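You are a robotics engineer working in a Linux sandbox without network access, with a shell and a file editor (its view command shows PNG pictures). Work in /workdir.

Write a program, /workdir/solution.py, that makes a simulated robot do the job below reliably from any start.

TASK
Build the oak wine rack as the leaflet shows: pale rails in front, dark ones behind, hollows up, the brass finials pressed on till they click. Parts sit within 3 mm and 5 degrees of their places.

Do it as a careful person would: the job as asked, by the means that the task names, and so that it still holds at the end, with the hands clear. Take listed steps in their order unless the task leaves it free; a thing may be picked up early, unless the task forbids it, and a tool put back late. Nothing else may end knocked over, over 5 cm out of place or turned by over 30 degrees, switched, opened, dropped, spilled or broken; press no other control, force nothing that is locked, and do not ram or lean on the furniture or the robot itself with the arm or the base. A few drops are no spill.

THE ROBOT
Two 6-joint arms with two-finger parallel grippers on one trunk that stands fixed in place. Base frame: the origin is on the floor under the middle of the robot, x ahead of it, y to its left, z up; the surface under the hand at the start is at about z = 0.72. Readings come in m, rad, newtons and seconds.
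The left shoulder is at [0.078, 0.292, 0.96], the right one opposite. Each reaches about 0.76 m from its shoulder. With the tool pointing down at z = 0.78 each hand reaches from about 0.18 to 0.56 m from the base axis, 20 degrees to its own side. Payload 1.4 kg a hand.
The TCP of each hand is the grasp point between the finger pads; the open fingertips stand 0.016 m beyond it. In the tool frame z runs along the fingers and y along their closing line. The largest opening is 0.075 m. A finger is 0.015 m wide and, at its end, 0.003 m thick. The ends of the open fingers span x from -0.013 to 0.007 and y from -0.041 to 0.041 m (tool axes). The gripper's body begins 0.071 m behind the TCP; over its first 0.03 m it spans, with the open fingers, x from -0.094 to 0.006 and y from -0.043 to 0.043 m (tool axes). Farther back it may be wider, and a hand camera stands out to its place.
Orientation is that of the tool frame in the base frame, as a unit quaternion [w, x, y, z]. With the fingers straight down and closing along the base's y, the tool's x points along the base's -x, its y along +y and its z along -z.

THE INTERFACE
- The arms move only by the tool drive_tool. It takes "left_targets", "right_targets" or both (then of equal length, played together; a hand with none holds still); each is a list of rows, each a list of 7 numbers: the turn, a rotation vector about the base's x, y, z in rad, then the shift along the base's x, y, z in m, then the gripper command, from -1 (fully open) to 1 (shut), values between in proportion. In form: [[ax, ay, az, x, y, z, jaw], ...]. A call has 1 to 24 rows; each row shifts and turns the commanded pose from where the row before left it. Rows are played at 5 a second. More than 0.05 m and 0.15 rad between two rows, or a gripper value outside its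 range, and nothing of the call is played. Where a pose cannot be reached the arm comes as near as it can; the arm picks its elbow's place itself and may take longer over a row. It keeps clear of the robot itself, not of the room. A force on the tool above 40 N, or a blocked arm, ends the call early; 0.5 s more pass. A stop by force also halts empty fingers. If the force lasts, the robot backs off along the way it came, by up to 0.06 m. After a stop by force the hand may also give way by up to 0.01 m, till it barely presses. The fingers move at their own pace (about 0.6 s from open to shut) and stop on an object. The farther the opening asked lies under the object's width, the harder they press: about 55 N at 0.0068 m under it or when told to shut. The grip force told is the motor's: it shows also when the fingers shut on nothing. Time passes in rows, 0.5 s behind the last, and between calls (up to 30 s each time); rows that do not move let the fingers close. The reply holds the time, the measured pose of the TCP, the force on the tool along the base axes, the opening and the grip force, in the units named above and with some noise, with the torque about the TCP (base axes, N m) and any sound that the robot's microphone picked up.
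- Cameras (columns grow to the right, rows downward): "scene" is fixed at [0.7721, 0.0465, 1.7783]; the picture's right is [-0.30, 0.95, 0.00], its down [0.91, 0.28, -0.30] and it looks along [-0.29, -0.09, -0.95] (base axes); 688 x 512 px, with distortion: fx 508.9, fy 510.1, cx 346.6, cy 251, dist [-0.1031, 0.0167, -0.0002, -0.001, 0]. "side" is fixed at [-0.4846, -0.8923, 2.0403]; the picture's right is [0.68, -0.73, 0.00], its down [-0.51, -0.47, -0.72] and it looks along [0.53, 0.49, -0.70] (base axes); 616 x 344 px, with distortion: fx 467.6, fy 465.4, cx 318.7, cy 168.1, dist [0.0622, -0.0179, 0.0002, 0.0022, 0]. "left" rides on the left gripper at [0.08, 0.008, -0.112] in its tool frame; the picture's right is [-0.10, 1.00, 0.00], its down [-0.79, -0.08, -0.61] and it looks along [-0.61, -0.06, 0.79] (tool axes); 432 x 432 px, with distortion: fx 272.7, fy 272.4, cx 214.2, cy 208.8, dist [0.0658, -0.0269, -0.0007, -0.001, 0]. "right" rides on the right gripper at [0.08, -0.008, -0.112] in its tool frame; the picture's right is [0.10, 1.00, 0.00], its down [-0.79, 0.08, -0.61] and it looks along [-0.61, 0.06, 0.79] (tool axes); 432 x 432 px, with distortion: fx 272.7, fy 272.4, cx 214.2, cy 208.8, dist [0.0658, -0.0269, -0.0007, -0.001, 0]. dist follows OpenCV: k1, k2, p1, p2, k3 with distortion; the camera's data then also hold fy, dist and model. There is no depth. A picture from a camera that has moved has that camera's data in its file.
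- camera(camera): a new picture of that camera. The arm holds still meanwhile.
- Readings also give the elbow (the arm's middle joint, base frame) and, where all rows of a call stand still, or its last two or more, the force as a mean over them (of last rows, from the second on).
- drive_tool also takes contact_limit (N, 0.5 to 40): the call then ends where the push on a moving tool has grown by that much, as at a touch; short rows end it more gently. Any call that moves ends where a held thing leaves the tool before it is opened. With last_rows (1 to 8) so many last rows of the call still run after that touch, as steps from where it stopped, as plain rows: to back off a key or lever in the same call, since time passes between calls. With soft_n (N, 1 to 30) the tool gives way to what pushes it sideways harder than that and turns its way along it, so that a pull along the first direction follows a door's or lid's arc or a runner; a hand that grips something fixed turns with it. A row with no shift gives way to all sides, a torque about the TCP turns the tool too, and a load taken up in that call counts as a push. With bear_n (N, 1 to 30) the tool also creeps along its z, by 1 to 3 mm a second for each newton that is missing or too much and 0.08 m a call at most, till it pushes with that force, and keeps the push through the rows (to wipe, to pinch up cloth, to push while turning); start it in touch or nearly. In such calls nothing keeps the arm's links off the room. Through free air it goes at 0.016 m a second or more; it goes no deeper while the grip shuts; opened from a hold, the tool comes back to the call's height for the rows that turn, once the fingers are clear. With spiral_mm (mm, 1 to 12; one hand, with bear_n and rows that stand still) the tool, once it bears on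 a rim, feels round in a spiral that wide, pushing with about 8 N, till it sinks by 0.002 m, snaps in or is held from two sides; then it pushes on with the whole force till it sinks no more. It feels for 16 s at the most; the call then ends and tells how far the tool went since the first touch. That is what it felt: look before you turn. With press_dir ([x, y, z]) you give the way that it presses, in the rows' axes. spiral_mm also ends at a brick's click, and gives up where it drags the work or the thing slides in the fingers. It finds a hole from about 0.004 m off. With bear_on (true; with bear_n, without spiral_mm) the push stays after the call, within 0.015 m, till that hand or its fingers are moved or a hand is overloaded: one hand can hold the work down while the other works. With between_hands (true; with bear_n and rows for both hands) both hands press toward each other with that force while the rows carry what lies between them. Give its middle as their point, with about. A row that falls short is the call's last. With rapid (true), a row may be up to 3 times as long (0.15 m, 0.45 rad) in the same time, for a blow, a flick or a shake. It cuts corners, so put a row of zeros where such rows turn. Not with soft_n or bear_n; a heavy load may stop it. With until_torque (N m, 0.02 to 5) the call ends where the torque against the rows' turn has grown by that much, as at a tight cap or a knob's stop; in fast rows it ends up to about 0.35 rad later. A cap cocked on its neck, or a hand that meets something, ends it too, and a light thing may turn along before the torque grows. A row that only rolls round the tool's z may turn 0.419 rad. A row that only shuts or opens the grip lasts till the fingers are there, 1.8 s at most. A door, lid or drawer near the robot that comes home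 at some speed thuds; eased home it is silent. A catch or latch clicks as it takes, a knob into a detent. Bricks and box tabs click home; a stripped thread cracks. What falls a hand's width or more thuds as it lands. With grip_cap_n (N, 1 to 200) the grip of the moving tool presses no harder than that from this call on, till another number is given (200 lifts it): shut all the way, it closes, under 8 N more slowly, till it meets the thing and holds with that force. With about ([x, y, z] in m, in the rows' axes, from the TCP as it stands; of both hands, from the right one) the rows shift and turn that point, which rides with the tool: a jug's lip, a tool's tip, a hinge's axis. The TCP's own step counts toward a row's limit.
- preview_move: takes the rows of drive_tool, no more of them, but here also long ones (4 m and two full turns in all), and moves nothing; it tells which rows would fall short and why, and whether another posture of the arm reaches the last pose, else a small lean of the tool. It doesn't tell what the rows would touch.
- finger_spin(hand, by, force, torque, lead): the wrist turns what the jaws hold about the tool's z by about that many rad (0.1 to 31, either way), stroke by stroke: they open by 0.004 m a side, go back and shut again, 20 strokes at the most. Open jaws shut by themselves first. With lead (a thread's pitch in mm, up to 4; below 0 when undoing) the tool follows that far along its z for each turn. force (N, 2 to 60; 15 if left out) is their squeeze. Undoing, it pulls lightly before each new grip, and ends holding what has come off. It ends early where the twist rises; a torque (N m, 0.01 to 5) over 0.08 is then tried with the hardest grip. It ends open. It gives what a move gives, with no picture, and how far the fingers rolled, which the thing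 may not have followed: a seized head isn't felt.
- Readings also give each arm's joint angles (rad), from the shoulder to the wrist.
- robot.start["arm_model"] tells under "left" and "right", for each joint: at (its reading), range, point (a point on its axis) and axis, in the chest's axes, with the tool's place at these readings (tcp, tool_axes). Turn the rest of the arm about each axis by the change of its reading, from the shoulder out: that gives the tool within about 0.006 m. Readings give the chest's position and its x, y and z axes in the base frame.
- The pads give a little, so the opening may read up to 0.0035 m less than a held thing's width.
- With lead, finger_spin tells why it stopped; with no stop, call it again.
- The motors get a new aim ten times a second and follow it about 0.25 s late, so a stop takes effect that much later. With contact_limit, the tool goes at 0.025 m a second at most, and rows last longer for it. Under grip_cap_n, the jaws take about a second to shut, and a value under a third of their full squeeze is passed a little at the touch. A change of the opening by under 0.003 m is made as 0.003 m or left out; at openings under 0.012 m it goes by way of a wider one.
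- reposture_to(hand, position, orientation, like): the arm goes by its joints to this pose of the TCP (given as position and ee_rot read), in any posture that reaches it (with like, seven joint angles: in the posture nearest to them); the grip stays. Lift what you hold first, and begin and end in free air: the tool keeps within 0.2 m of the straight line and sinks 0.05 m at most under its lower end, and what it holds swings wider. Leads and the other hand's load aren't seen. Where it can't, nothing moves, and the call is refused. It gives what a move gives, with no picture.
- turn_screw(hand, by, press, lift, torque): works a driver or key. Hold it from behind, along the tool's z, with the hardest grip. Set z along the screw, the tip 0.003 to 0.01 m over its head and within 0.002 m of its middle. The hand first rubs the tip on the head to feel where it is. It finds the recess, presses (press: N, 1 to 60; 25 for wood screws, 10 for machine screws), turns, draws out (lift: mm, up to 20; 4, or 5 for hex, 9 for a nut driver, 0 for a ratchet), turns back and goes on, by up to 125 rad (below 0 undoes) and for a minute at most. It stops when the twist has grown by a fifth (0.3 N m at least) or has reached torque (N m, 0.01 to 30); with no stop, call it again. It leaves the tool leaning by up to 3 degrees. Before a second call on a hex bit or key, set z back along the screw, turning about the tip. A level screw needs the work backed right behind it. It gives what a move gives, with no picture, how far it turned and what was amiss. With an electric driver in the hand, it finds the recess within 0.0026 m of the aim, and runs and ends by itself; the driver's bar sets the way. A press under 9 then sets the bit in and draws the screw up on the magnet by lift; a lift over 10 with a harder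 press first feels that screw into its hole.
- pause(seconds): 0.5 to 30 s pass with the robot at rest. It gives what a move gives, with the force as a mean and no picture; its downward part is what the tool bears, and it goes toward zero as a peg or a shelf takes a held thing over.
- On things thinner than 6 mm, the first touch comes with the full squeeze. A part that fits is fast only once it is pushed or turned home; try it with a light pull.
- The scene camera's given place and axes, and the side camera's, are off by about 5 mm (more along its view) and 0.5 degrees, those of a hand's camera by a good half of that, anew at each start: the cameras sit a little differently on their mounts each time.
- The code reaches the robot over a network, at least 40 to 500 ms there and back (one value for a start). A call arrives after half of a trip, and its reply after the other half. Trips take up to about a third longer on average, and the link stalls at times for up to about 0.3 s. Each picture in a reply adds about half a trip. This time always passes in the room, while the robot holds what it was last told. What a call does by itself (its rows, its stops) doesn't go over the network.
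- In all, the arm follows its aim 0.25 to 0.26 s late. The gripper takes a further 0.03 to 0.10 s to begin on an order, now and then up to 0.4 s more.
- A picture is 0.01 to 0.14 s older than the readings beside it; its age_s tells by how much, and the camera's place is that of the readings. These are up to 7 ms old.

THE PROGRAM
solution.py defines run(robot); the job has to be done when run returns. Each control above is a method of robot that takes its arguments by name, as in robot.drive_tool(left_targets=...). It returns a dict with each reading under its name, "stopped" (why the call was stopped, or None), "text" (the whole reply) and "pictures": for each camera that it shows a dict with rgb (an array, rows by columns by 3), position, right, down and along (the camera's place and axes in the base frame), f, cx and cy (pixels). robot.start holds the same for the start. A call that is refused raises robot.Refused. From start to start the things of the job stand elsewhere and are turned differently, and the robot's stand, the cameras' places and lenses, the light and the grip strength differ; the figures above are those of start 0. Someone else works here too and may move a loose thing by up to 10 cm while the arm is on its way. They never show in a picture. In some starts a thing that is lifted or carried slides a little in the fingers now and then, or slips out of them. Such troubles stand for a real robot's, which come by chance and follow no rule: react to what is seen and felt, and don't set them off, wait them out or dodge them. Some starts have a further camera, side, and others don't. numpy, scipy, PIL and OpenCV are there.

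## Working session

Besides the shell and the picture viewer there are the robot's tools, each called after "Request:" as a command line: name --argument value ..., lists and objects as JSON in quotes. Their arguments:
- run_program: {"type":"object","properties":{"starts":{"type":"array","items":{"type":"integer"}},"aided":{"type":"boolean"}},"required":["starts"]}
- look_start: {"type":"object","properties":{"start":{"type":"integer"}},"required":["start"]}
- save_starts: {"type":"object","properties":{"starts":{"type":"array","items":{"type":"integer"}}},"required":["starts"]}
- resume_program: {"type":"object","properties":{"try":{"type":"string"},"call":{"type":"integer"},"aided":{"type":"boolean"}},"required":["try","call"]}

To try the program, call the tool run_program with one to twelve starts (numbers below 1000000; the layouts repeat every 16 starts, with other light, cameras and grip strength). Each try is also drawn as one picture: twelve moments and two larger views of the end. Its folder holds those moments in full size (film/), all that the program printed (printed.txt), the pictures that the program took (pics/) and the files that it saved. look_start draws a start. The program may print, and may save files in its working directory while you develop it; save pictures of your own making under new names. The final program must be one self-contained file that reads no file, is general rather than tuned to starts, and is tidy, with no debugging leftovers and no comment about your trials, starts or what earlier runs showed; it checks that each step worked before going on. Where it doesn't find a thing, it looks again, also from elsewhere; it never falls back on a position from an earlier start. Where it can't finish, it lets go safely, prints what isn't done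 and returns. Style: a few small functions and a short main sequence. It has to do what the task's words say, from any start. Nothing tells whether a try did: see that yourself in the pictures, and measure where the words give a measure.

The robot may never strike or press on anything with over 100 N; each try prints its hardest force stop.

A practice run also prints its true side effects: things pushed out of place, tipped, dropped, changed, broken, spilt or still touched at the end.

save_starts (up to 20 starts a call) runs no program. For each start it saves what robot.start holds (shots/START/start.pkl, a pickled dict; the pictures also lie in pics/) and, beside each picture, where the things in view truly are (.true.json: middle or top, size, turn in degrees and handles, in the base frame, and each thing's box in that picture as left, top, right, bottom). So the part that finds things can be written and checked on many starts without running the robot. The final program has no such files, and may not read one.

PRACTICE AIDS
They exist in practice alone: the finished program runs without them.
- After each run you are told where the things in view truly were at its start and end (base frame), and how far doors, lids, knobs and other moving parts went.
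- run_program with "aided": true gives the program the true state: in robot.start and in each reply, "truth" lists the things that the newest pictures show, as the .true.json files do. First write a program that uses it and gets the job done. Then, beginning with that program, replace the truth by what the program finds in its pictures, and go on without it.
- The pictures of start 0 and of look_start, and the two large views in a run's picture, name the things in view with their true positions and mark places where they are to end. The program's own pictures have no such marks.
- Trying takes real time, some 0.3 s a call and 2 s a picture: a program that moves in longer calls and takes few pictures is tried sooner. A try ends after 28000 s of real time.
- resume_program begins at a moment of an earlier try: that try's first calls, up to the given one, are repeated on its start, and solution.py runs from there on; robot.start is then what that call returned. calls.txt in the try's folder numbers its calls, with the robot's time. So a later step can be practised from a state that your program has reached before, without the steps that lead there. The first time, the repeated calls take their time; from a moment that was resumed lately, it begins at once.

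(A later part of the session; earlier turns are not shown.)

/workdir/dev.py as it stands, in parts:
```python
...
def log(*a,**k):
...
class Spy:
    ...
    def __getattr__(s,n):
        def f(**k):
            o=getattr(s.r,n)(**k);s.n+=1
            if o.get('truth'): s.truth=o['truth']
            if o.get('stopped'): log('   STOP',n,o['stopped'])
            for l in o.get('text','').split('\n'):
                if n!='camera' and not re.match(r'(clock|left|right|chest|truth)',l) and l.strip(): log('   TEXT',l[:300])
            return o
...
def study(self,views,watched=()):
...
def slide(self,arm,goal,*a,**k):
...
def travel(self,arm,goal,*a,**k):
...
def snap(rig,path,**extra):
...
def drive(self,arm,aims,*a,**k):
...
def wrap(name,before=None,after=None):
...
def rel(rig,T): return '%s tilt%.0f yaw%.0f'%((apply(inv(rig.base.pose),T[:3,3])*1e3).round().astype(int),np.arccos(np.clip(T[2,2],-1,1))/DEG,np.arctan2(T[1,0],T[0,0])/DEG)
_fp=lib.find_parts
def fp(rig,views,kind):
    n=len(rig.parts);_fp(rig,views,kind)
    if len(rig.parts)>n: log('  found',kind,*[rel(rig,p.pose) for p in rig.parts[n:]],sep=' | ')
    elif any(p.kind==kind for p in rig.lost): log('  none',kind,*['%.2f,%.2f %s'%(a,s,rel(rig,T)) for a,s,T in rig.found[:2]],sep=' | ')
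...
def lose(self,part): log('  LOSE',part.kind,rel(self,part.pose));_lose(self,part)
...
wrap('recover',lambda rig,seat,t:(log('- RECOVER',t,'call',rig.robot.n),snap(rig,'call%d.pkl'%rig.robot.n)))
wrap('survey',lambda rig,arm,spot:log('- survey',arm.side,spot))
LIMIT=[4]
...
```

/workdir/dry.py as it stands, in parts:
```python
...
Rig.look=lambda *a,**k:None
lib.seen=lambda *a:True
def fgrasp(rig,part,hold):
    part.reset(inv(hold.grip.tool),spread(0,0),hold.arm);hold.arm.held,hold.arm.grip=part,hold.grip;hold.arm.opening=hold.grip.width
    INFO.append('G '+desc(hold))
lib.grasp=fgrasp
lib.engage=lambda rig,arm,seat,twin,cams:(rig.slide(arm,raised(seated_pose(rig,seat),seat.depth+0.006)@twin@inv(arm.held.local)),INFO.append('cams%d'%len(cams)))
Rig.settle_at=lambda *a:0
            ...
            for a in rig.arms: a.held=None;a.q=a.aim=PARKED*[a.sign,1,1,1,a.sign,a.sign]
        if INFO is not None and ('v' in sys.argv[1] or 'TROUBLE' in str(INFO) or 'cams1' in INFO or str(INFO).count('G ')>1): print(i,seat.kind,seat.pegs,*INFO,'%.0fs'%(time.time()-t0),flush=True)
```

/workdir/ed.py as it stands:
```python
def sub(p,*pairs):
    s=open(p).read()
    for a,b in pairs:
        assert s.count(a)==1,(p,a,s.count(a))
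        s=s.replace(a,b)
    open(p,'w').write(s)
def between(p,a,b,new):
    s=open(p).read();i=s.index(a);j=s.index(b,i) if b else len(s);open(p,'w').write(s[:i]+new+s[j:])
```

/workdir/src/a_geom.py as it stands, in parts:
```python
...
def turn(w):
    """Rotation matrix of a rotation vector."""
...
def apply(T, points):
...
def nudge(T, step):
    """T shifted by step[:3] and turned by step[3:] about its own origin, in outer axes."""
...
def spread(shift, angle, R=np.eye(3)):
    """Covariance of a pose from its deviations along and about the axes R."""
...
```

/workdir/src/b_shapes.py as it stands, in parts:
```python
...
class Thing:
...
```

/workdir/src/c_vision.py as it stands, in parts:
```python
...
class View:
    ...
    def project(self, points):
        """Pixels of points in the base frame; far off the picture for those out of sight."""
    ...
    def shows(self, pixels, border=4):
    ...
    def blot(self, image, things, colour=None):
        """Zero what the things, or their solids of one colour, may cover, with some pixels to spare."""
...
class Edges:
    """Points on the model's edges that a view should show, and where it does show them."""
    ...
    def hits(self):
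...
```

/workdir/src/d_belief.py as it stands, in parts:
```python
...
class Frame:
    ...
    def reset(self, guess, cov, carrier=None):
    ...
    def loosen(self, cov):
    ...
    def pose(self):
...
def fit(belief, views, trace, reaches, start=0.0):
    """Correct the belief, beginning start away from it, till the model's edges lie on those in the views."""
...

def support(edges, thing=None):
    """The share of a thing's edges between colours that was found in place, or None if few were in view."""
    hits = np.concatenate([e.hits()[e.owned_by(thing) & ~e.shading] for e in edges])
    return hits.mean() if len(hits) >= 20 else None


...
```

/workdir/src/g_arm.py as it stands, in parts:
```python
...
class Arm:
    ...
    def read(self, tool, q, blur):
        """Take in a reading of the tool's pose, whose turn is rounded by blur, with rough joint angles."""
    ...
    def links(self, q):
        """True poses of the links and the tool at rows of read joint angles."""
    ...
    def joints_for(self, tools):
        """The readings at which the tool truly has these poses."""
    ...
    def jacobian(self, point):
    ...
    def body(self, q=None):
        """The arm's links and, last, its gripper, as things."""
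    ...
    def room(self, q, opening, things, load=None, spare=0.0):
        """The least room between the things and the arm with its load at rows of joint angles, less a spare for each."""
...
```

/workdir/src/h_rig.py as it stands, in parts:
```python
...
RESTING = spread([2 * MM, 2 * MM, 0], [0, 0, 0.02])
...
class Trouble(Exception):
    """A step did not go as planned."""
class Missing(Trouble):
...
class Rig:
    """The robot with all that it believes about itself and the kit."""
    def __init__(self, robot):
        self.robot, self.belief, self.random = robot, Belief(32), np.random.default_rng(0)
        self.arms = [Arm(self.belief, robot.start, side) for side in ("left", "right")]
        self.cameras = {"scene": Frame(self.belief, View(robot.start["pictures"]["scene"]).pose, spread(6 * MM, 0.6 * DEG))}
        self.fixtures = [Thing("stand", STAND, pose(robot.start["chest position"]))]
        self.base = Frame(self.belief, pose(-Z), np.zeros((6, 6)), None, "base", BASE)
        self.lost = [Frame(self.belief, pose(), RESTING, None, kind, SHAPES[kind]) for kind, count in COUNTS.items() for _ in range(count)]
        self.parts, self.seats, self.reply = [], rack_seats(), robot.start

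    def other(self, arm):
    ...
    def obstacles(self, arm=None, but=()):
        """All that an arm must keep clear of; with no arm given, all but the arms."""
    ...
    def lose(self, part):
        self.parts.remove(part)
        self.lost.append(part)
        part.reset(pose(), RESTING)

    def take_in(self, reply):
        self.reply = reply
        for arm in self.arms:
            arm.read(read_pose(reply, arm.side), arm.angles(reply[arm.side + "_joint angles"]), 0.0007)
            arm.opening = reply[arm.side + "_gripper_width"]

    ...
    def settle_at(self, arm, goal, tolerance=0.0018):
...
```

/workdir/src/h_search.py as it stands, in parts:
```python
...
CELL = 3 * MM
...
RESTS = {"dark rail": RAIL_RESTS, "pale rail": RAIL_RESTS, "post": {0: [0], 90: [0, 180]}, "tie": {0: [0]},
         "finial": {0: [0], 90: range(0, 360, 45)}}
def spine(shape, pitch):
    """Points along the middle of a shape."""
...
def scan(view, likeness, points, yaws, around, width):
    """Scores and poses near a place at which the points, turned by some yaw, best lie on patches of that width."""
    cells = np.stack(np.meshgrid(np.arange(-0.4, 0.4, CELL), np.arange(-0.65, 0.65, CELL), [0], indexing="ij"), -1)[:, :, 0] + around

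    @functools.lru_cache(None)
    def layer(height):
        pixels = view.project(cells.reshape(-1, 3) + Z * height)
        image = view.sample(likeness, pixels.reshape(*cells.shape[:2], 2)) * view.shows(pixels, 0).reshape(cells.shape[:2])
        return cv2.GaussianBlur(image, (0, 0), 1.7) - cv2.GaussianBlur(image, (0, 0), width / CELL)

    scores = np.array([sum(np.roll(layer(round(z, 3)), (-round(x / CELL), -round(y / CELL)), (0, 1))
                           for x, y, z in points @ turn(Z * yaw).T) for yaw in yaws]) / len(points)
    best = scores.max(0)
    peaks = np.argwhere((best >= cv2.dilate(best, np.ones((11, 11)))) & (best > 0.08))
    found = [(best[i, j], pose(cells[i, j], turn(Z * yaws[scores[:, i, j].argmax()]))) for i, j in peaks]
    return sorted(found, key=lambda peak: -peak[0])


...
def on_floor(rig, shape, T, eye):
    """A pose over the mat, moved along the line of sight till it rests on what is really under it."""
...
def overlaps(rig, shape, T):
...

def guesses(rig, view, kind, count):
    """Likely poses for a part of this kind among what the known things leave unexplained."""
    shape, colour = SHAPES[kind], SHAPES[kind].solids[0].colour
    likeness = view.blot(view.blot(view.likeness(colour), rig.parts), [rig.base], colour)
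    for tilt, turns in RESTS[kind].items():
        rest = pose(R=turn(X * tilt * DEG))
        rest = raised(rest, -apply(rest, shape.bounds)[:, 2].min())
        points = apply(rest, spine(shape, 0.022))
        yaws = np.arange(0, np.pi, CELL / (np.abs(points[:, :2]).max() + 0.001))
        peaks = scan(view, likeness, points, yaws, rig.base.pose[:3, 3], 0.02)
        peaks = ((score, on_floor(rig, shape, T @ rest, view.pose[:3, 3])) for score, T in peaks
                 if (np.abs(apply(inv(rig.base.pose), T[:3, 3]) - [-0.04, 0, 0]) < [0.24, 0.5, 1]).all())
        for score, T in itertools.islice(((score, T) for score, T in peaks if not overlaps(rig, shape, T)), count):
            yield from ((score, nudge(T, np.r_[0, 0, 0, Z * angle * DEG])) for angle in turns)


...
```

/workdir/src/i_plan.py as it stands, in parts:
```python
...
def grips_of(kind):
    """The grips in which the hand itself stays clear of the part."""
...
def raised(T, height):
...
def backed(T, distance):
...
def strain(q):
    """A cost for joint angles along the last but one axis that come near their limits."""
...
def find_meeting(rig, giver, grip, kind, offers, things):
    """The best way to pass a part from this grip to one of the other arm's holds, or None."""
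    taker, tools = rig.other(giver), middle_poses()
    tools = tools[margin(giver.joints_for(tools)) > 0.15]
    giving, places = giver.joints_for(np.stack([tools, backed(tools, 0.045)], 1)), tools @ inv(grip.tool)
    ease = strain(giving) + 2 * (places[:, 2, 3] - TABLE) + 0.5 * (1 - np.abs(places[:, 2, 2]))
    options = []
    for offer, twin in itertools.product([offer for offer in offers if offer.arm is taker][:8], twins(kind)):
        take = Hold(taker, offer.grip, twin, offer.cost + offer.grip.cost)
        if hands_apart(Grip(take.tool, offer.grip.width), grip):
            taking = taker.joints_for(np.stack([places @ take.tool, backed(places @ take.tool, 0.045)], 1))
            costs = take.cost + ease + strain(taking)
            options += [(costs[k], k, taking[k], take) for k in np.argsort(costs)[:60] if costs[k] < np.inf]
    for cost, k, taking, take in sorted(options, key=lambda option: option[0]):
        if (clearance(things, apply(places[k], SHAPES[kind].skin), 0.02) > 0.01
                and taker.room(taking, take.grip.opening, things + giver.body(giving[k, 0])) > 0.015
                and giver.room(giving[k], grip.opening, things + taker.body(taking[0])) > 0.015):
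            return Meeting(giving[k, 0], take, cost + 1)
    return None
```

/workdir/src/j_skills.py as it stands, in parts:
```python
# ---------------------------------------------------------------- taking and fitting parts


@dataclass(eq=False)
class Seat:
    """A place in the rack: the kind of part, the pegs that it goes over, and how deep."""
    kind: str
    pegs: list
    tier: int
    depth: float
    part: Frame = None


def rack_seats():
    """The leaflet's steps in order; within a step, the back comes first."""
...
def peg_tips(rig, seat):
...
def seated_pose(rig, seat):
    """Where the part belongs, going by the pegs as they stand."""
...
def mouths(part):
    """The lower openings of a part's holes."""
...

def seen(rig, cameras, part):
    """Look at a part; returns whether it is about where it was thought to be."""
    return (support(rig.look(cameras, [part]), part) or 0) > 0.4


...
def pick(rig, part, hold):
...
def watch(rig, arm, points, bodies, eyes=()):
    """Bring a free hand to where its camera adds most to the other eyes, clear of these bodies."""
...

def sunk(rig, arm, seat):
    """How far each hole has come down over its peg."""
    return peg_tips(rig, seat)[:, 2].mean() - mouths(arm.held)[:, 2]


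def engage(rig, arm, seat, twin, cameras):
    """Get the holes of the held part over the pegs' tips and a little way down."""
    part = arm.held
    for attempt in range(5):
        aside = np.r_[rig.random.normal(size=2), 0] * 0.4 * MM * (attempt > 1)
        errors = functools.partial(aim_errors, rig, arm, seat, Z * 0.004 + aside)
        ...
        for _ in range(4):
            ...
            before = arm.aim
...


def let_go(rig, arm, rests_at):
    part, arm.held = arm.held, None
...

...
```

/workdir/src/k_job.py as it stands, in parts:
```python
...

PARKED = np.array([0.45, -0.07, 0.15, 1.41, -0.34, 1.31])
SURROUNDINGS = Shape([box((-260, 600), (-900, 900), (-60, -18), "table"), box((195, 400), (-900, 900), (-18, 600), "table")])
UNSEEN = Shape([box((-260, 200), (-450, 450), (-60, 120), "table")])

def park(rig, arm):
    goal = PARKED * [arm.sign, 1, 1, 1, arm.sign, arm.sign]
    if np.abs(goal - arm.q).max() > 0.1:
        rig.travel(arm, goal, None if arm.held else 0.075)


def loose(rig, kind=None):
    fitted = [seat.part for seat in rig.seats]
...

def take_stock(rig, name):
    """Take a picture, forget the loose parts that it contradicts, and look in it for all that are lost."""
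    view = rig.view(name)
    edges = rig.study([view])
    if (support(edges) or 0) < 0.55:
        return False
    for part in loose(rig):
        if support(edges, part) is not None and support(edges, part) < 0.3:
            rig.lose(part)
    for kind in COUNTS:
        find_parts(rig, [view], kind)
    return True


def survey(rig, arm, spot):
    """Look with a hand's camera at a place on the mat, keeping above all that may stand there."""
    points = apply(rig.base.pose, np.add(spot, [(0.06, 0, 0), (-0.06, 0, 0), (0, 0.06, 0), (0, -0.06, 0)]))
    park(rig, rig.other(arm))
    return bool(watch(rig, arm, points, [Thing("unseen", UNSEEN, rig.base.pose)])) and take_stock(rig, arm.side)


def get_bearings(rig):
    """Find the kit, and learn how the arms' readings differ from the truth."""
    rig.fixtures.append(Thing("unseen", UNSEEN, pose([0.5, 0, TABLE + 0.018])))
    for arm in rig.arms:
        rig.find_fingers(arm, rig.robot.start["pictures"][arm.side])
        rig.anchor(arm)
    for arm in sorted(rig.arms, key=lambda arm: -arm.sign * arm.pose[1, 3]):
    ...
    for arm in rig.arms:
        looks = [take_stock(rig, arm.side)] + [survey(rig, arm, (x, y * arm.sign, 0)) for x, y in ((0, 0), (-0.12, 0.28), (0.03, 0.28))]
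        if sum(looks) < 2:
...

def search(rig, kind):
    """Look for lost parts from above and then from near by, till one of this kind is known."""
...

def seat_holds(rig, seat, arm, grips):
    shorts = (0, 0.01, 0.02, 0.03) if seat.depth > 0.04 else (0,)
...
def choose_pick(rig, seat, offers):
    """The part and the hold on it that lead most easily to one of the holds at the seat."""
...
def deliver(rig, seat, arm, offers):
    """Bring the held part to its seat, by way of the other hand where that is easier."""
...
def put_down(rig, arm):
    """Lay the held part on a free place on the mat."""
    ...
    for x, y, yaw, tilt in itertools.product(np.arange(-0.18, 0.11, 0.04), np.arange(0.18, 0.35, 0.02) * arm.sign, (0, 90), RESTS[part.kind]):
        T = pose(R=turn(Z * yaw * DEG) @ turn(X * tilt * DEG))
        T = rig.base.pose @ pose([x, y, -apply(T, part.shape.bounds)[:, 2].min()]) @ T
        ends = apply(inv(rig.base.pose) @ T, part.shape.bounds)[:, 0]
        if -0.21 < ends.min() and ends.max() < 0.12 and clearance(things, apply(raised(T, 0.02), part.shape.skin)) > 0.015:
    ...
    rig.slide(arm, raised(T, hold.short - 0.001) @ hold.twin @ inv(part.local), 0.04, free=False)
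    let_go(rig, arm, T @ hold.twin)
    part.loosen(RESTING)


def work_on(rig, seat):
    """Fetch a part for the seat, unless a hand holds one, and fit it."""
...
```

```bash
cd /workdir
python - <<'E'
from ed import *
sub('src/h_rig.py',
('''        self.reply = reply
''','''        self.reply, self.snaps = reply, self.snaps + ("snap" in str(reply.get("heard")))
'''),
('self.parts, self.seats, self.reply = [], rack_seats(), robot.start','self.parts, self.unchecked, self.seats = [], set(), rack_seats()\n        self.reply, self.snaps = robot.start, 0'),
('''        part.reset(pose(), RESTING)
''','''        part.reset(part.pose, RESTING)
'''))
between('src/h_search.py','def guesses(',None,'''def at_rest(shape, tilt):
    """The pose of a shape that lies on level ground, tipped about its x."""
    T = pose(R=turn(X * tilt * DEG))
    return raised(T, -apply(T, shape.bounds)[:, 2].min())


def spun(T, angles):
    return [nudge(T, np.r_[0, 0, 0, Z * angle * DEG]) for angle in angles]


def guesses(rig, view, kind, count):
    """Likely poses for a part of this kind among what the known things leave unexplained."""
    shape, colour, found = SHAPES[kind], SHAPES[kind].solids[0].colour, []
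    likeness = view.blot(view.blot(view.likeness(colour), rig.parts), [rig.base], colour)
    for tilt, angles in RESTS[kind].items():
        points = apply(at_rest(shape, tilt), spine(shape, 0.022))
        yaws = np.arange(0, np.pi, CELL / (np.abs(points[:, :2]).max() + 0.001))
        peaks = ((score, on_floor(rig, shape, T @ at_rest(shape, tilt), view.pose[:3, 3]))
                 for score, T in scan(view, likeness, points, yaws, rig.base.pose[:3, 3], 0.02)
                 if (np.abs(apply(inv(rig.base.pose), T[:3, 3]) + X * 0.04) < [0.24, 0.5, 1]).all())
        free = itertools.islice(((score, T) for score, T in peaks if not overlaps(rig, shape, T)), count)
        found += [(score, guess) for score, T in free for guess in spun(T, angles)]
    return found


def fit_part(rig, view, part, T):
    """Fit one part alone from a guessed pose; returns how well its edges agree, favouring the upright."""
    part.reset(T, spread([3 * MM, 3 * MM, 0.3 * MM], [0.003, 0.003, min(0.3, 4 * MM / np.abs(part.shape.bounds).max())]))
    things = [rig.base, part] + [other for other in rig.parts if other is not part]
    edges, = fit(rig.belief, [view], lambda view, _: Edges(view, things, 2, part), (6, 4, 2.5, 2))
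    weights = np.where(edges.shading, 0.5, 1)
    return edges.hits() @ weights / (weights.sum() + 4) + 0.05 * (T[2, 2] > 0.9)


def ranked(rig, view, part, guesses):
    """Agreement and fitted pose for scored guesses, the best first; the belief stays as it was."""
    belief, found = rig.belief, []
    mean, cov, guess = belief.mean, belief.cov, part.guess
    for score, T in guesses:
        belief.mean, belief.cov = mean.copy(), cov.copy()
        found.append((fit_part(rig, view, part, T), score, part.pose))
    belief.mean, belief.cov, part.guess = mean, cov, guess
    rig.found = sorted(found, key=lambda guess: -guess[0] - guess[1])
    return [(agreement, T) for agreement, _, T in rig.found]


def find_parts(rig, view, kind):
    """Look for the lost parts of one kind."""
    lost = [part for part in rig.lost if part.kind == kind]
    for agreement, T in ranked(rig, view, lost[0], guesses(rig, view, kind, len(lost) + 2)) if lost else ():
        if lost and agreement > 0.6 and not overlaps(rig, SHAPES[kind], T):
            part = min(lost, key=lambda part: np.linalg.norm(gap(part.pose, T)[:3]))
            fit_part(rig, view, part, T)
            lost.remove(part)
            rig.lost.remove(part)
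            rig.parts.append(part)
            rig.unchecked.add(part)


def check_part(rig, view, part):
    """Settle from a near view which way up a part lies."""
    T, shape = part.pose, part.shape
    ground = pose([*T[:2, 3], apply(T, shape.bounds)[:, 2].min()], turn(Z * np.arctan2(T[1, 0], T[0, 0])))
    ways = [(0, way) for tilt, angles in RESTS[part.kind].items() for way in spun(ground @ at_rest(shape, tilt), angles)]
    agreement, T = ranked(rig, view, part, ways)[0]
    if agreement > 0.55:
        fit_part(rig, view, part, T)
        rig.unchecked.remove(part)
''')
sub('src/h_search.py',('(best > 0.08))','(best > 0.12))'))
sub('src/j_skills.py',('''    part: Frame = None
''','''    part: Frame = None
    done: bool = False
'''))
between('src/j_skills.py','def sunk(','def engage(','''def sunk(rig, part, seat):
    """How far each hole has come down over its peg."""
    return peg_tips(rig, seat)[:, 2].mean() - mouths(part)[:, 2]


def astray(rig, part, seat):
    """How far the worst hole is beside its peg."""
    return np.linalg.norm((mouths(part)[:, None] - peg_tips(rig, seat))[..., :2], axis=2).min(1).max()


''')
s=open('src/j_skills.py').read().replace('sunk(rig, arm, seat)','sunk(rig, part, seat)');open('src/j_skills.py','w').write(s)
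between('src/j_skills.py','def let_go(',None,'''def let_go(rig, arm, rests_at, drop):
    """Open the hand and draw it back; the part is to drop by so much."""
    part, arm.held = arm.held, None
    part.reset(rests_at, spread([0.5 * MM, 0.5 * MM, 1 * MM + drop / 10], 0.004 + drop / 3))
    rig.drive(arm, [arm.aim], arm.grip.opening)
    rig.slide(arm, backed(arm.pose, 0.045))


def place(rig, seat, hold):
    """Fit the held part over its pegs while the other hand watches."""
    arm, part = hold.arm, hold.arm.held

    def tool(height):
        return raised(seated_pose(rig, seat), height) @ hold.twin @ inv(part.local)

    rig.travel(arm, arm.joints_for(tool(seat.depth + 0.02)))
    ahead = [thing for T in (tool(hold.short), backed(tool(hold.short), 0.045)) for thing in arm.body(arm.joints_for(T))]
    points = np.vstack([peg_tips(rig, seat) + Z * z for z in (-0.008, 0.008)])
    cameras = [arm.side] + watch(rig, rig.other(arm), points, ahead, [arm.camera.pose])
    if not seen(rig, cameras + ["scene"] * (len(seat.pegs) > 1), part):
        raise Missing(part)
    engage(rig, arm, seat, hold.twin, cameras)
    rig.slide(arm, tool(hold.short), 0.025, free=False)
    if not seen(rig, cameras, part) or sunk(rig, part, seat).min() < 0.004 or astray(rig, part, seat) > 0.003:
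        raise Trouble(f"the {part.kind} has not gone over its pegs")
    seat.part = part
    let_go(rig, arm, seated_pose(rig, seat) @ hold.twin, seat.depth - sunk(rig, part, seat).min())
    if not seen(rig, cameras, part):
        raise Missing(part)


def fingertip(tool):
    """The lowest point on the end of the shut fingers, in the tool's frame."""
    return np.array([np.clip(-40 * tool[2, 0], -6.5, 6.5), 0, 16]) * MM


def pressing_pose(rig, point):
    """The arm and tool pose whose shut fingertips bear on a point from above with the least give in the joints."""
    tools = [pose(R=turn(Z * yaw * DEG) @ turn(-Y * pitch * DEG) @ turn(X * lean * DEG) @ DOWN)
             for yaw, pitch, lean in itertools.product(range(-180, 180, 15), range(-10, 70, 4), (-15, 0, 15))]
    tools, options = np.array([pose(point - apply(tool, fingertip(tool))) @ tool for tool in tools]), []
    for arm in rig.arms:
        q = arm.joints_for(np.stack([tools, raised(tools, 0.02)], 1))
        for k in np.flatnonzero(strain(q) < np.inf):
            give = np.linalg.norm(jacobian(arm.links(q[k, 0])[:, 0], point)[2] / STIFFNESS)
            options.append((100 * give + 0.3 * strain(q[k]) + 0.5 * tools[k, 2, 2] + rig.random.uniform(0, 0.05), arm, tools[k]))
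    for _, arm, tool in sorted(options, key=lambda option: option[0]):
        if arm.room(arm.joints_for(raised(tool, 0.012)), 0, rig.obstacles()) > 0.007:
            return arm, tool
    raise Trouble("no hand can press there")


def press(rig, part, spot, travel, forces):
    """Push a spot on a part down with the shut fingertips, ever harder till something snaps."""
    arm, tool = pressing_pose(rig, apply(part.pose, spot))
    park(rig, rig.other(arm))
    rig.travel(arm, arm.joints_for(raised(tool, 0.02)), 0.0)
    if not seen(rig, [arm.side], part):
        raise Missing(part)
    tool = pose(apply(part.pose, spot) - apply(tool, fingertip(tool))) @ tool
    rig.slide(arm, raised(tool, 0.003))
    rig.settle_at(arm, raised(tool, 0.003))
    rig.slide(arm, raised(tool, -travel), 0.02, free=False)
    snaps = rig.snaps
    try:
        for force in forces:
            if rig.snaps == snaps:
                arm.push = -Z * force
                rig.drive(arm, [arm.aim], rest=3)
    finally:
        arm.push = 0 * Z
    rig.drive(arm, [arm.aim])
    rig.slide(arm, raised(tool, 0.02))
    part.loosen(spread([0, 0, travel], travel / 0.5))
    if not seen(rig, [arm.side], part):
        raise Missing(part)


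def drive_home(rig, seat):
    """Press a finial till it snaps, and any other part where it sits high."""
    part = seat.part
    heights = seat.depth - sunk(rig, part, seat)
    if seat.kind == "finial":
        snapped = sum(other.done for other in rig.seats if other.kind == "finial")
        if rig.snaps == snapped:
            press(rig, part, Z * 13.3 * MM, 0.002, range(12, 41, 4))
        seat.done = rig.snaps > snapped
    elif heights.max() > 0.0025:
        inboard = 0.8 * apply(inv(part.pose), mouths(part)[heights.argmax()])[0]
        press(rig, part, [inboard, 0, part.shape.bounds[-1, 2] * np.sign(part.pose[2, 2])], heights.max(), (5, 10))
    else:
        seat.done = True
''')
sub('src/j_skills.py',('def seen(rig','''def park(rig, arm):
    goal = PARKED * [arm.sign, 1, 1, 1, arm.sign, arm.sign]
    if np.abs(goal - arm.q).max() > 0.1:
        rig.travel(arm, goal, None if arm.held else 0.075)


def seen(rig'''),('''fitting parts

''','''fitting parts

PARKED = np.array([0.45, -0.07, 0.15, 1.41, -0.34, 1.31])

'''))
between('src/k_job.py','PARKED =','SURROUNDINGS','')
between('src/k_job.py','def park(','def loose(','')
between('src/k_job.py','def take_stock(','def get_bearings(','''def take_stock(rig, name):
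    """Take a picture, forget the loose parts that it contradicts, and look in it for all that are lost."""
    view = rig.view(name)
    edges = rig.study([view])
    if (support(edges) or 0) < 0.55:
        return False
    for part in loose(rig):
        if support(edges, part, 40) is not None and support(edges, part) < 0.3:
            rig.lose(part)
    for kind in COUNTS:
        find_parts(rig, view, kind)
    for part in loose(rig):
        points = apply(part.pose, spine(part.shape, 0.01))
        if part in rig.unchecked and view.shows(view.project(points)).mean() > 0.7 and np.linalg.norm(points.mean(0) - view.pose[:3, 3]) < 0.38:
            check_part(rig, view, part)
    return True


def survey(rig, spot, arm=None):
    """Look with a hand's camera at a place on the mat, keeping above all that may stand there."""
    points = apply(rig.base.pose, np.add(spot, [(0.04, 0, 0), (-0.04, 0, 0), (0, 0.04, 0), (0, -0.04, 0)]))
    arm = arm or rig.arms[int(points[:, 1].mean() < 0)]
    park(rig, rig.other(arm))
    return bool(watch(rig, arm, points, [Thing("unseen", UNSEEN, rig.base.pose)])) and take_stock(rig, arm.side)


''')
sub('src/k_job.py',('survey(rig, arm, (x, y * arm.sign, 0)) for x, y in ((0, 0), (-0.12, 0.28), (0.03, 0.28))','survey(rig, (x, y * arm.sign, 0), arm) for x, y in ((-0.05, 0.05), (-0.15, 0.27), (0, 0.27))'),
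('''    let_go(rig, arm, T @ hold.twin)
    part.loosen(RESTING)
''','''    let_go(rig, arm, T @ hold.twin, hold.short)
    part.loosen(RESTING)
'''),
('''        T = pose(R=turn(Z * yaw * DEG) @ turn(X * tilt * DEG))
        T = rig.base.pose @ pose([x, y, -apply(T, part.shape.bounds)[:, 2].min()]) @ T
''','''        T = rig.base.pose @ pose([x, y, 0], turn(Z * yaw * DEG)) @ at_rest(part.shape, tilt)
'''))
between('src/k_job.py','def search(','def seat_holds(','''def search(rig):
    """Look for lost parts from above, and then from near by, beginning where they were last."""
    for arm in rig.arms:
        park(rig, arm)
    take_stock(rig, "scene")
    spots = [np.array([x, y, 0]) for x in (-0.17, -0.03, 0.11) for y in (-0.4, -0.24, -0.08, 0.08, 0.24, 0.4)]
    while spots and rig.lost and not any(arm.held for arm in rig.arms):
        last = apply(inv(rig.base.pose), rig.lost[-1].pose[:3, 3])
        spots.sort(key=lambda spot: np.linalg.norm(spot - last))
        survey(rig, spots.pop(0))


''')
between('src/k_job.py','def work_on(',None,'''def fetch(rig, seat, offers):
    """Pick up a part for the seat, once it has been seen from near by."""
    take_stock(rig, "scene")
    part, hold = choose_pick(rig, seat, offers)
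    if part in rig.unchecked:
        survey(rig, apply(inv(rig.base.pose), part.pose[:3, 3]), hold.arm)
        part, hold = choose_pick(rig, seat, offers)
    park(rig, rig.other(hold.arm))
    pick(rig, part, hold)


def work_on(rig, seat):
    """Take a seat as far towards done as all goes well."""
    if not seat.part:
        offers = sorted((hold for arm in rig.arms for hold in seat_holds(rig, seat, arm, grips_of(seat.kind))),
                        key=lambda hold: hold.cost + hold.grip.cost)
        if not any(arm.held for arm in rig.arms):
            fetch(rig, seat, offers)
        deliver(rig, seat, next(arm for arm in rig.arms if arm.held), offers)
    if seat.part:
        drive_home(rig, seat)


def recover(rig, seat, trouble):
    """Get the hands clear and find out how things lie now."""
    for arm in rig.arms:
        if arm.held and arm.opening < arm.grip.width - 0.008:
            rig.lose(arm.held)
            arm.held = None
    if isinstance(trouble, Missing) and trouble.part in rig.parts and not trouble.part.carrier:
        rig.lose(trouble.part)
        seat.part = None
    for arm in rig.arms:
        if arm.room(arm.q, arm.opening, rig.obstacles(arm), arm.held) < 0.01:
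            if not arm.held and arm.opening > 0.008:
                rig.drive(arm, [arm.aim], max(arm.opening, 0.044))
            with contextlib.suppress(Trouble):
                rig.slide(arm, raised(arm.pose, seat.depth + 0.01) if arm.held else backed(arm.pose, 0.04), free=False)
    search(rig)


def fill(rig, seat):
    """Work on a seat, getting over troubles on the way; returns whether it is done."""
    for _ in range(8):
        try:
            work_on(rig, seat)
        except Trouble as trouble:
            print(f"{seat.kind}, tier {seat.tier + 1}: {trouble}")
            with contextlib.suppress(Trouble):
                recover(rig, seat, trouble)
        if seat.done:
            break
    return seat.done


def leave(rig):
    """Lay down what is still held, and take the hands away."""
    for arm in sorted(rig.arms, key=lambda arm: bool(arm.held)):
        with contextlib.suppress(Trouble):
            if arm.held:
                put_down(rig, arm)
        with contextlib.suppress(Trouble):
            park(rig, arm)


def run(robot):
    rig = Rig(robot)
    try:
        get_bearings(rig)
        for seat in rig.seats:
            if not fill(rig, seat) and seat.kind != "finial":
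                break
    except Trouble as trouble:
        print(trouble)
    leave(rig)
    undone = [f"{seat.kind} (tier {seat.tier + 1})" for seat in rig.seats if not seat.done]
    print("Not done: " + ", ".join(undone) if undone else "The rack is built.")
''')
sub('src/d_belief.py',('def support(edges, thing=None):','def support(edges, thing=None, enough=20):'),('len(hits) >= 20','len(hits) >= enough'))
sub('src/i_plan.py',('''+ 0.5 * (1 - np.abs(places[:, 2, 2]))
''','''+ 0.5 * (1 - np.abs(places[:, 2, 2]))
    ease += 8 * np.maximum(-0.18 - apply(inv(rig.base.pose), places[:, :3, 3])[:, 0], 0)
'''))
sub('dev.py',("def fp(rig,views,kind):","def fp(rig,views,kind):"),("wrap('survey',lambda rig,arm,spot:log('- survey',arm.side,spot))","""wrap('survey',lambda rig,spot,arm=None:log('- survey',arm and arm.side,np.round(spot,2)))
wrap('check_part',None,lambda r,rig,view,part:log('  check',part.kind,rel(rig,part.pose),part not in rig.unchecked,*['%.2f/%.0f'%(a,np.arccos(np.clip(T[2,2],-1,1))/DEG) for a,s,T in rig.found[:3]]))
wrap('press',lambda rig,part,*a:log('- press',part.kind,a,'call',rig.robot.n),lambda r,rig,*a:log('  pressed',rig.snaps))
wrap('drive_home',lambda rig,seat:log('  heights',(seat.depth-sunk(rig,seat.part,seat))*1e3,'astray %.1f'%(astray(rig,seat.part,seat)*1e3)))
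wrap('leave',lambda rig:(log('- leave call',rig.robot.n,'clock',rig.reply['clock'],time.strftime('%H:%M:%S')),snap(rig,'call%d.pkl'%rig.robot.n)))
def guarded(robot):
    try: lib.run(Spy(robot))
    except (Exception,SystemExit):
        import traceback;log(traceback.format_exc());print('CRASH')"""),
("if o.get('stopped'): log('   STOP',n,o['stopped'])","if o.get('stopped'): log('   STOP',n,o['stopped'],'call',s.n)\n            if o.get('heard'): log('   HEARD',n,o['heard'],'call',s.n,'F',o.get('left_contact_force'),o.get('right_contact_force'))"),
("(clock|left|right|chest|truth)","(clock|left|right|chest|truth|stop|heard)"))
sub('dry.py',("lib.seen=lambda *a:True","""lib.seen=lambda *a:True
lib.take_stock=lambda *a:True
_pp=lib.pressing_pose
def fpp(rig,point):
    arm,tool=_pp(rig,point);q=arm.joints_for(tool);g=jacobian(arm.links(q)[:,0],point)[2]/STIFFNESS;INFO.append('press %s Fmax %.0f'%(arm.side[0],0.24/np.abs(g).max())+(' WEAK' if 0.24/np.abs(g).max()<30 else ''));return arm,tool
lib.pressing_pose=fpp"""),("or 'cams1' in INFO","or 'WEAK' in str(INFO) or 'cams1' in INFO"))
E
(python dry.py l 0 1 3 4 5 6 7 8 > v/dry0.txt 2>&1 &) ; (python dry.py l 2 9 10 11 12 13 14 15 > v/dry1.txt 2>&1 &); sleep 570; cat v/dry0.txt v/dry1.txt | sed 's/-0\. /0 /g; s/  */ /g' | cut -c1-200
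```

```text
== 0 [ 0.47 -0.09 0.74]
12 dark rail [0, 1] 3 G r p[0 0 9] z[-0.5 0. -0.9] y[0 -1. -0.] c0.46 s0 3 G l p[90 0 9] z[-1. 0. -0.3] y[0 -1. -0.] c0.57 s0 2 P c0.12 s0 3 cams2 9s
16 finial [0] TROUBLE no finial can be brought to its place 5s
17 finial [1] TROUBLE no finial can be brought to its place 3s
18 finial [2] TROUBLE no finial can be brought to its place 2s
19 finial [3] TROUBLE no finial can be brought to its place 1s
== 1 [ 0.52 -0.04 0.74]
0 dark rail [0, 1] 2 G r p[0 0 9] z[-0.5 0. -0.9] y[0 -1. -0.] c0.46 s0 3 G l p[90 0 9] z[-0.9 0. -0.5] y[0 -1. -0.] c1.54 s0 P c1.09 s30 3 cams2 5s
6 dark rail [0, 1] 5 G r p[0 0 9] z[-0.5 0. -0.9] y[0 -1. -0.] c0.46 s0 4 2 G l p[90 0 9] z[-1. 0. -0.3] y[0 -1. -0.] c0.68 s0 P c0.23 s0 3 cams2 8s
12 dark rail [0, 1] 5 G r p[0 0 9] z[-0.5 0. -0.9] y[0 -1. -0.] c0.47 s0 4 2 G l p[90 6 0] z[-0.9 -0.5 0. ] y[0. 0. 1.] c1.80 s0 3 P c1.25 s30 6 cams2 9s
16 finial [0] TROUBLE no finial can be brought to its place 6s
17 finial [1] TROUBLE no finial can be brought to its place 5s
18 finial [2] TROUBLE no finial can be brought to its place 4s
19 finial [3] TROUBLE no finial can be brought to its place 2s
== 3 [ 0.52 -0.14 0.74]
0 dark rail [0, 1] TROUBLE no dark rail can be brought to its place 2s
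6 dark rail [0, 1] 2 G r p[0 0 9] z[ 0. 0. -1.] y[0. 1. 0.] c0.35 s0 4 3 G l p[90 0 0] z[-1. 0. -0.] y[0 -1. -0.] c1.28 s0 P c0.83 s20 2 cams2 8s
12 dark rail [0, 1] 2 3 G r p[0 0 9] z[ 0. 0. -1.] y[0. 1. 0.] c0.35 s0 4 2 G l p[90 0 0] z[-1. 0. -0.] y[0 -1. -0.] c0.72 s0 2 P c0.27 s0 3 cams2 11s
16 finial [0] TROUBLE no finial can be brought to its place 4s
17 finial [1] TROUBLE no finial can be brought to its place 2s
18 finial [2] TROUBLE no finial can be brought to its place 1s
19 finial [3] TROUBLE no finial can be brought to its place 1s
== 4 [ 0.47 -0.09 0.74]
12 dark rail [0, 1] 3 G r p[0 0 9] z[-0.5 0. -0.9] y[0 -1. -0.] c0.46 s0 3 G l p[90 0 9] z[-1. 0. -0.3] y[0 -1. -0.] c0.57 s0 2 P c0.12 s0 3 cams2 9s
16 finial [0] TROUBLE no finial can be brought to its place 6s
17 finial [1] TROUBLE no finial can be brought to its place 4s
18 finial [2] TROUBLE no finial can be brought to its place 3s
19 finial [3] TROUBLE no finial can be brought to its place 1s
== 5 [ 0.47 -0.14 0.74]
6 dark rail [0, 1] 4 G r p[0 0 9] z[ 0. 0. -1.] y[0 -1. -0.] c0.35 s0 3 2 G l p[90 0 0] z[-1. 0. -0.] y[0 -1. -0.] c1.18 s0 P c0.73 s20 3 cams2 4s
12 dark rail [0, 1] 2 G r p[0 0 9] z[ 0. 0. -1.] y[0. 1. 0.] c0.36 s0 4 3 G l p[90 0 0] z[-1. 0. -0.] y[0 -1. -0.] c0.65 s0 P c0.20 s0 3 cams2 11s
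16 finial [0] TROUBLE no finial can be brought to its place 4s
17 finial [1] TROUBLE no finial can be brought to its place 3s
18 finial [2] TROUBLE no finial can be brought to its place 2s
19 finial [3] TROUBLE no finial can be brought to its place 1s
== 6 [0.52 0.01 0.74]
0 dark rail [0, 1] 2 G r p[0 0 9] z[-0.5 0. -0.9] y[0 -1. -0.] c0.47 s0 2 G l p[90 0 9] z[-0.9 0. -0.5] y[0 -1. -0.] c1.66 s0 P c1.21 s30 3 cams2 5s
6 dark rail [0, 1] 2 2 G l p[90 0 9] z[-0.7 0. -0.7] y[0 -1. -0.] c0.41 s0 3 3 G r p[ 0 -4 4] z[-0.3 0.7 -0.7] y[0. 0.7 0.7] c0.65 s0 2 P c0.55 s0 3 cams2 8s
12 dark rail [0, 1] 3 G r p[90 0 9] z[-0.7 0. -0.7] y[0 -1. -0.] c0.35 s0 3 G l p[ 0 -4 4] z[ 0.3 0.7 -0.7] y[0 -0.7 -0.7] c0.53 s0 3 P c0.43 s0 4 cams2 8s
16 finial [0] TROUBLE no finial can be brought to its place 5s
17 finial [1] TROUBLE no finial can be brought to its place 4s
18 finial [2] TROUBLE no finial can be brought to its place 3s
19 finial [3] TROUBLE no finial can be brought to its place 1s
== 7 [0.47 0.06 0.74]
12 dark rail [0, 1] 2 G r p[90 0 9] z[-0.5 0. -0.9] y[0 -1. -0.] c0.47 s0 3 2 G l p[ 0 -6 0] z[-0.5 0.9 0. ] y[0 0 -1.] c0.57 s0 3 P c0.47 s0 5 cams2 9s
16 finial [0] TROUBLE no finial can be brought to its place 6s
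17 finial [1] TROUBLE no finial can be brought to its place 4s
18 finial [2] TROUBLE no finial can be brought to its place 3s
19 finial [3] TROUBLE no finial can be brought to its place 2s
== 8 [ 0.52 -0.09 0.74]
0 dark rail [0, 1] TROUBLE no dark rail can be brought to its place 2s
== 2 [0.57 0.01 0.74]
0 dark rail [0, 1] 2 G l p[90 0 9] z[-0.7 0. -0.7] y[0 -1. -0.] c0.49 s0 2 G r p[ 0 -4 4] z[-0.3 0.7 -0.7] y[0. 0.7 0.7] c1.18 s0 2 P c1.08 s30 2 cams2 5s
6 dark rail [0, 1] 2 G r p[90 0 9] z[-0.7 0. -0.7] y[0 -1. -0.] c0.34 s0 3 G l p[ 0 -4 4] z[ 0.3 0.7 -0.7] y[0 -0.7 -0.7] c0.42 s0 2 P c0.32 s0 2 cams2 6s
12 dark rail [0, 1] 2 G r p[0 0 9] z[ 0.3 0. -1. ] y[0. 1. 0.] c0.47 s0 3 2 G l p[90 6 0] z[-0.9 -0.5 0. ] y[0. 0. 1.] c1.78 s0 3 P c1.23 s30 5 cams2 7s
16 finial [0] TROUBLE no finial can be brought to its place 5s
17 finial [1] TROUBLE no finial can be brought to its place 3s
18 finial [2] TROUBLE no finial can be brought to its place 2s
19 finial [3] TROUBLE no finial can be brought to its place 1s
== 9 [ 0.47 -0.04 0.74]
12 dark rail [0, 1] 2 G r p[0 0 9] z[ 0.5 0. -0.9] y[0. 1. 0.] c0.46 s0 2 G l p[90 0 9] z[-1. 0. -0.3] y[0 -1. -0.] c0.67 s0 2 P c0.22 s0 3 cams2 9s
16 finial [0] TROUBLE no finial can be brought to its place 6s
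17 finial [1] TROUBLE no finial can be brought to its place 5s
18 finial [2] TROUBLE no finial can be brought to its place 3s
19 finial [3] TROUBLE no finial can be brought to its place 2s
== 10 [ 0.47 -0.09 0.74]
12 dark rail [0, 1] 3 G r p[0 0 9] z[-0.5 0. -0.9] y[0 -1. -0.] c0.46 s0 3 G l p[90 0 9] z[-1. 0. -0.3] y[0 -1. -0.] c0.57 s0 2 P c0.12 s0 3 cams2 9s
16 finial [0] TROUBLE no finial can be brought to its place 5s
17 finial [1] TROUBLE no finial can be brought to its place 3s
18 finial [2] TROUBLE no finial can be brought to its place 2s
19 finial [3] TROUBLE no finial can be brought to its place 1s
== 11 [0.57 0.01 0.74]
0 dark rail [0, 1] 2 G l p[90 0 9] z[-0.7 0. -0.7] y[0 -1. -0.] c0.49 s0 2 G r p[ 0 -4 4] z[-0.3 0.7 -0.7] y[0. 0.7 0.7] c1.18 s0 2 P c1.08 s30 2 cams2 4s
6 dark rail [0, 1] 4 G r p[90 0 9] z[-0.7 0. -0.7] y[0 -1. -0.] c0.34 s0 3 G l p[ 0 -4 4] z[ 0.3 0.7 -0.7] y[0 -0.7 -0.7] c0.42 s0 2 P c0.32 s0 3 cams2 7s
12 dark rail [0, 1] 3 G r p[0 0 9] z[ 0.3 0. -1. ] y[0. 1. 0.] c0.47 s0 3 2 G l p[90 6 0] z[-0.9 -0.5 0. ] y[0. 0. 1.] c1.78 s0 2 P c1.23 s30 3 cams2 5s
16 finial [0] TROUBLE no finial can be brought to its place 6s
17 finial [1] TROUBLE no finial can be brought to its place 4s
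18 finial [2] TROUBLE no finial can be brought to its place 3s
19 finial [3] TROUBLE no finial can be brought to its place 1s
== 12 [0.47 0.06 0.74]
12 dark rail [0, 1] 2 G r p[90 0 9] z[-0.5 0. -0.9] y[0 -1. -0.] c0.47 s0 3 2 G l p[ 0 -6 0] z[-0.5 0.9 0. ] y[0 0 -1.] c0.57 s0 3 P c0.47 s0 5 cams2 9s
16 finial [0] TROUBLE no finial can be brought to its place 5s
17 finial [1] TROUBLE no finial can be brought to its place 4s
18 finial [2] TROUBLE no finial can be brought to its place 3s
19 finial [3] TROUBLE no finial can be brought to its place 1s
== 13 [0.52 0.06 0.74]
0 dark rail [0, 1] 2 G l p[90 0 9] z[-0.7 0. -0.7] y[0 -1. -0.] c0.41 s0 2 G r p[90 -4 4] z[-0.3 0.7 -0.7] y[0 -0.7 -0.7] c1.28 s0 2 P c0.73 s30 2 cams2 5s
6 dark rail [0, 1] 2 2 G l p[90 0 9] z[-0.7 0. -0.7] y[0 -1. -0.] c0.41 s0 3 2 G r p[ 0 -6 0] z[-0.5 0.9 0. ] y[0 0 -1.] c0.48 s0 2 P c0.38 s0 3 cams2 6s
12 dark rail [0, 1] 3 G r p[90 0 9] z[-0.7 0. -0.7] y[0 -1. -0.] c0.35 s0 3 G l p[ 0 -4 4] z[ 0.3 0.7 -0.7] y[0 -0.7 -0.7] c0.31 s0 4 P c0.21 s0 3 cams2 8s
16 finial [0] TROUBLE no finial can be brought to its place 5s
17 finial [1] TROUBLE no finial can be brought to its place 3s
18 finial [2] TROUBLE no finial can be brought to its place 3s
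19 finial [3] TROUBLE no finial can be brought to its place 1s
== 14 [0.42 0.01 0.74]
12 dark rail [0, 1] 2 G r p[0 0 9] z[ 0.3 0. -1. ] y[0. 1. 0.] c0.46 s0 3 2 G l p[90 0 9] z[-0.9 0. -0.5] y[0. 1. 0.] c0.60 s0 3 P c0.15 s0 3 2 cams2 11s
16 finial [0] TROUBLE no finial can be brought to its place 7s
17 finial [1] TROUBLE no finial can be brought to its place 5s
18 finial [2] TROUBLE no finial can be brought to its place 4s
19 finial [3] TROUBLE no finial can be brought to its place 2s
```

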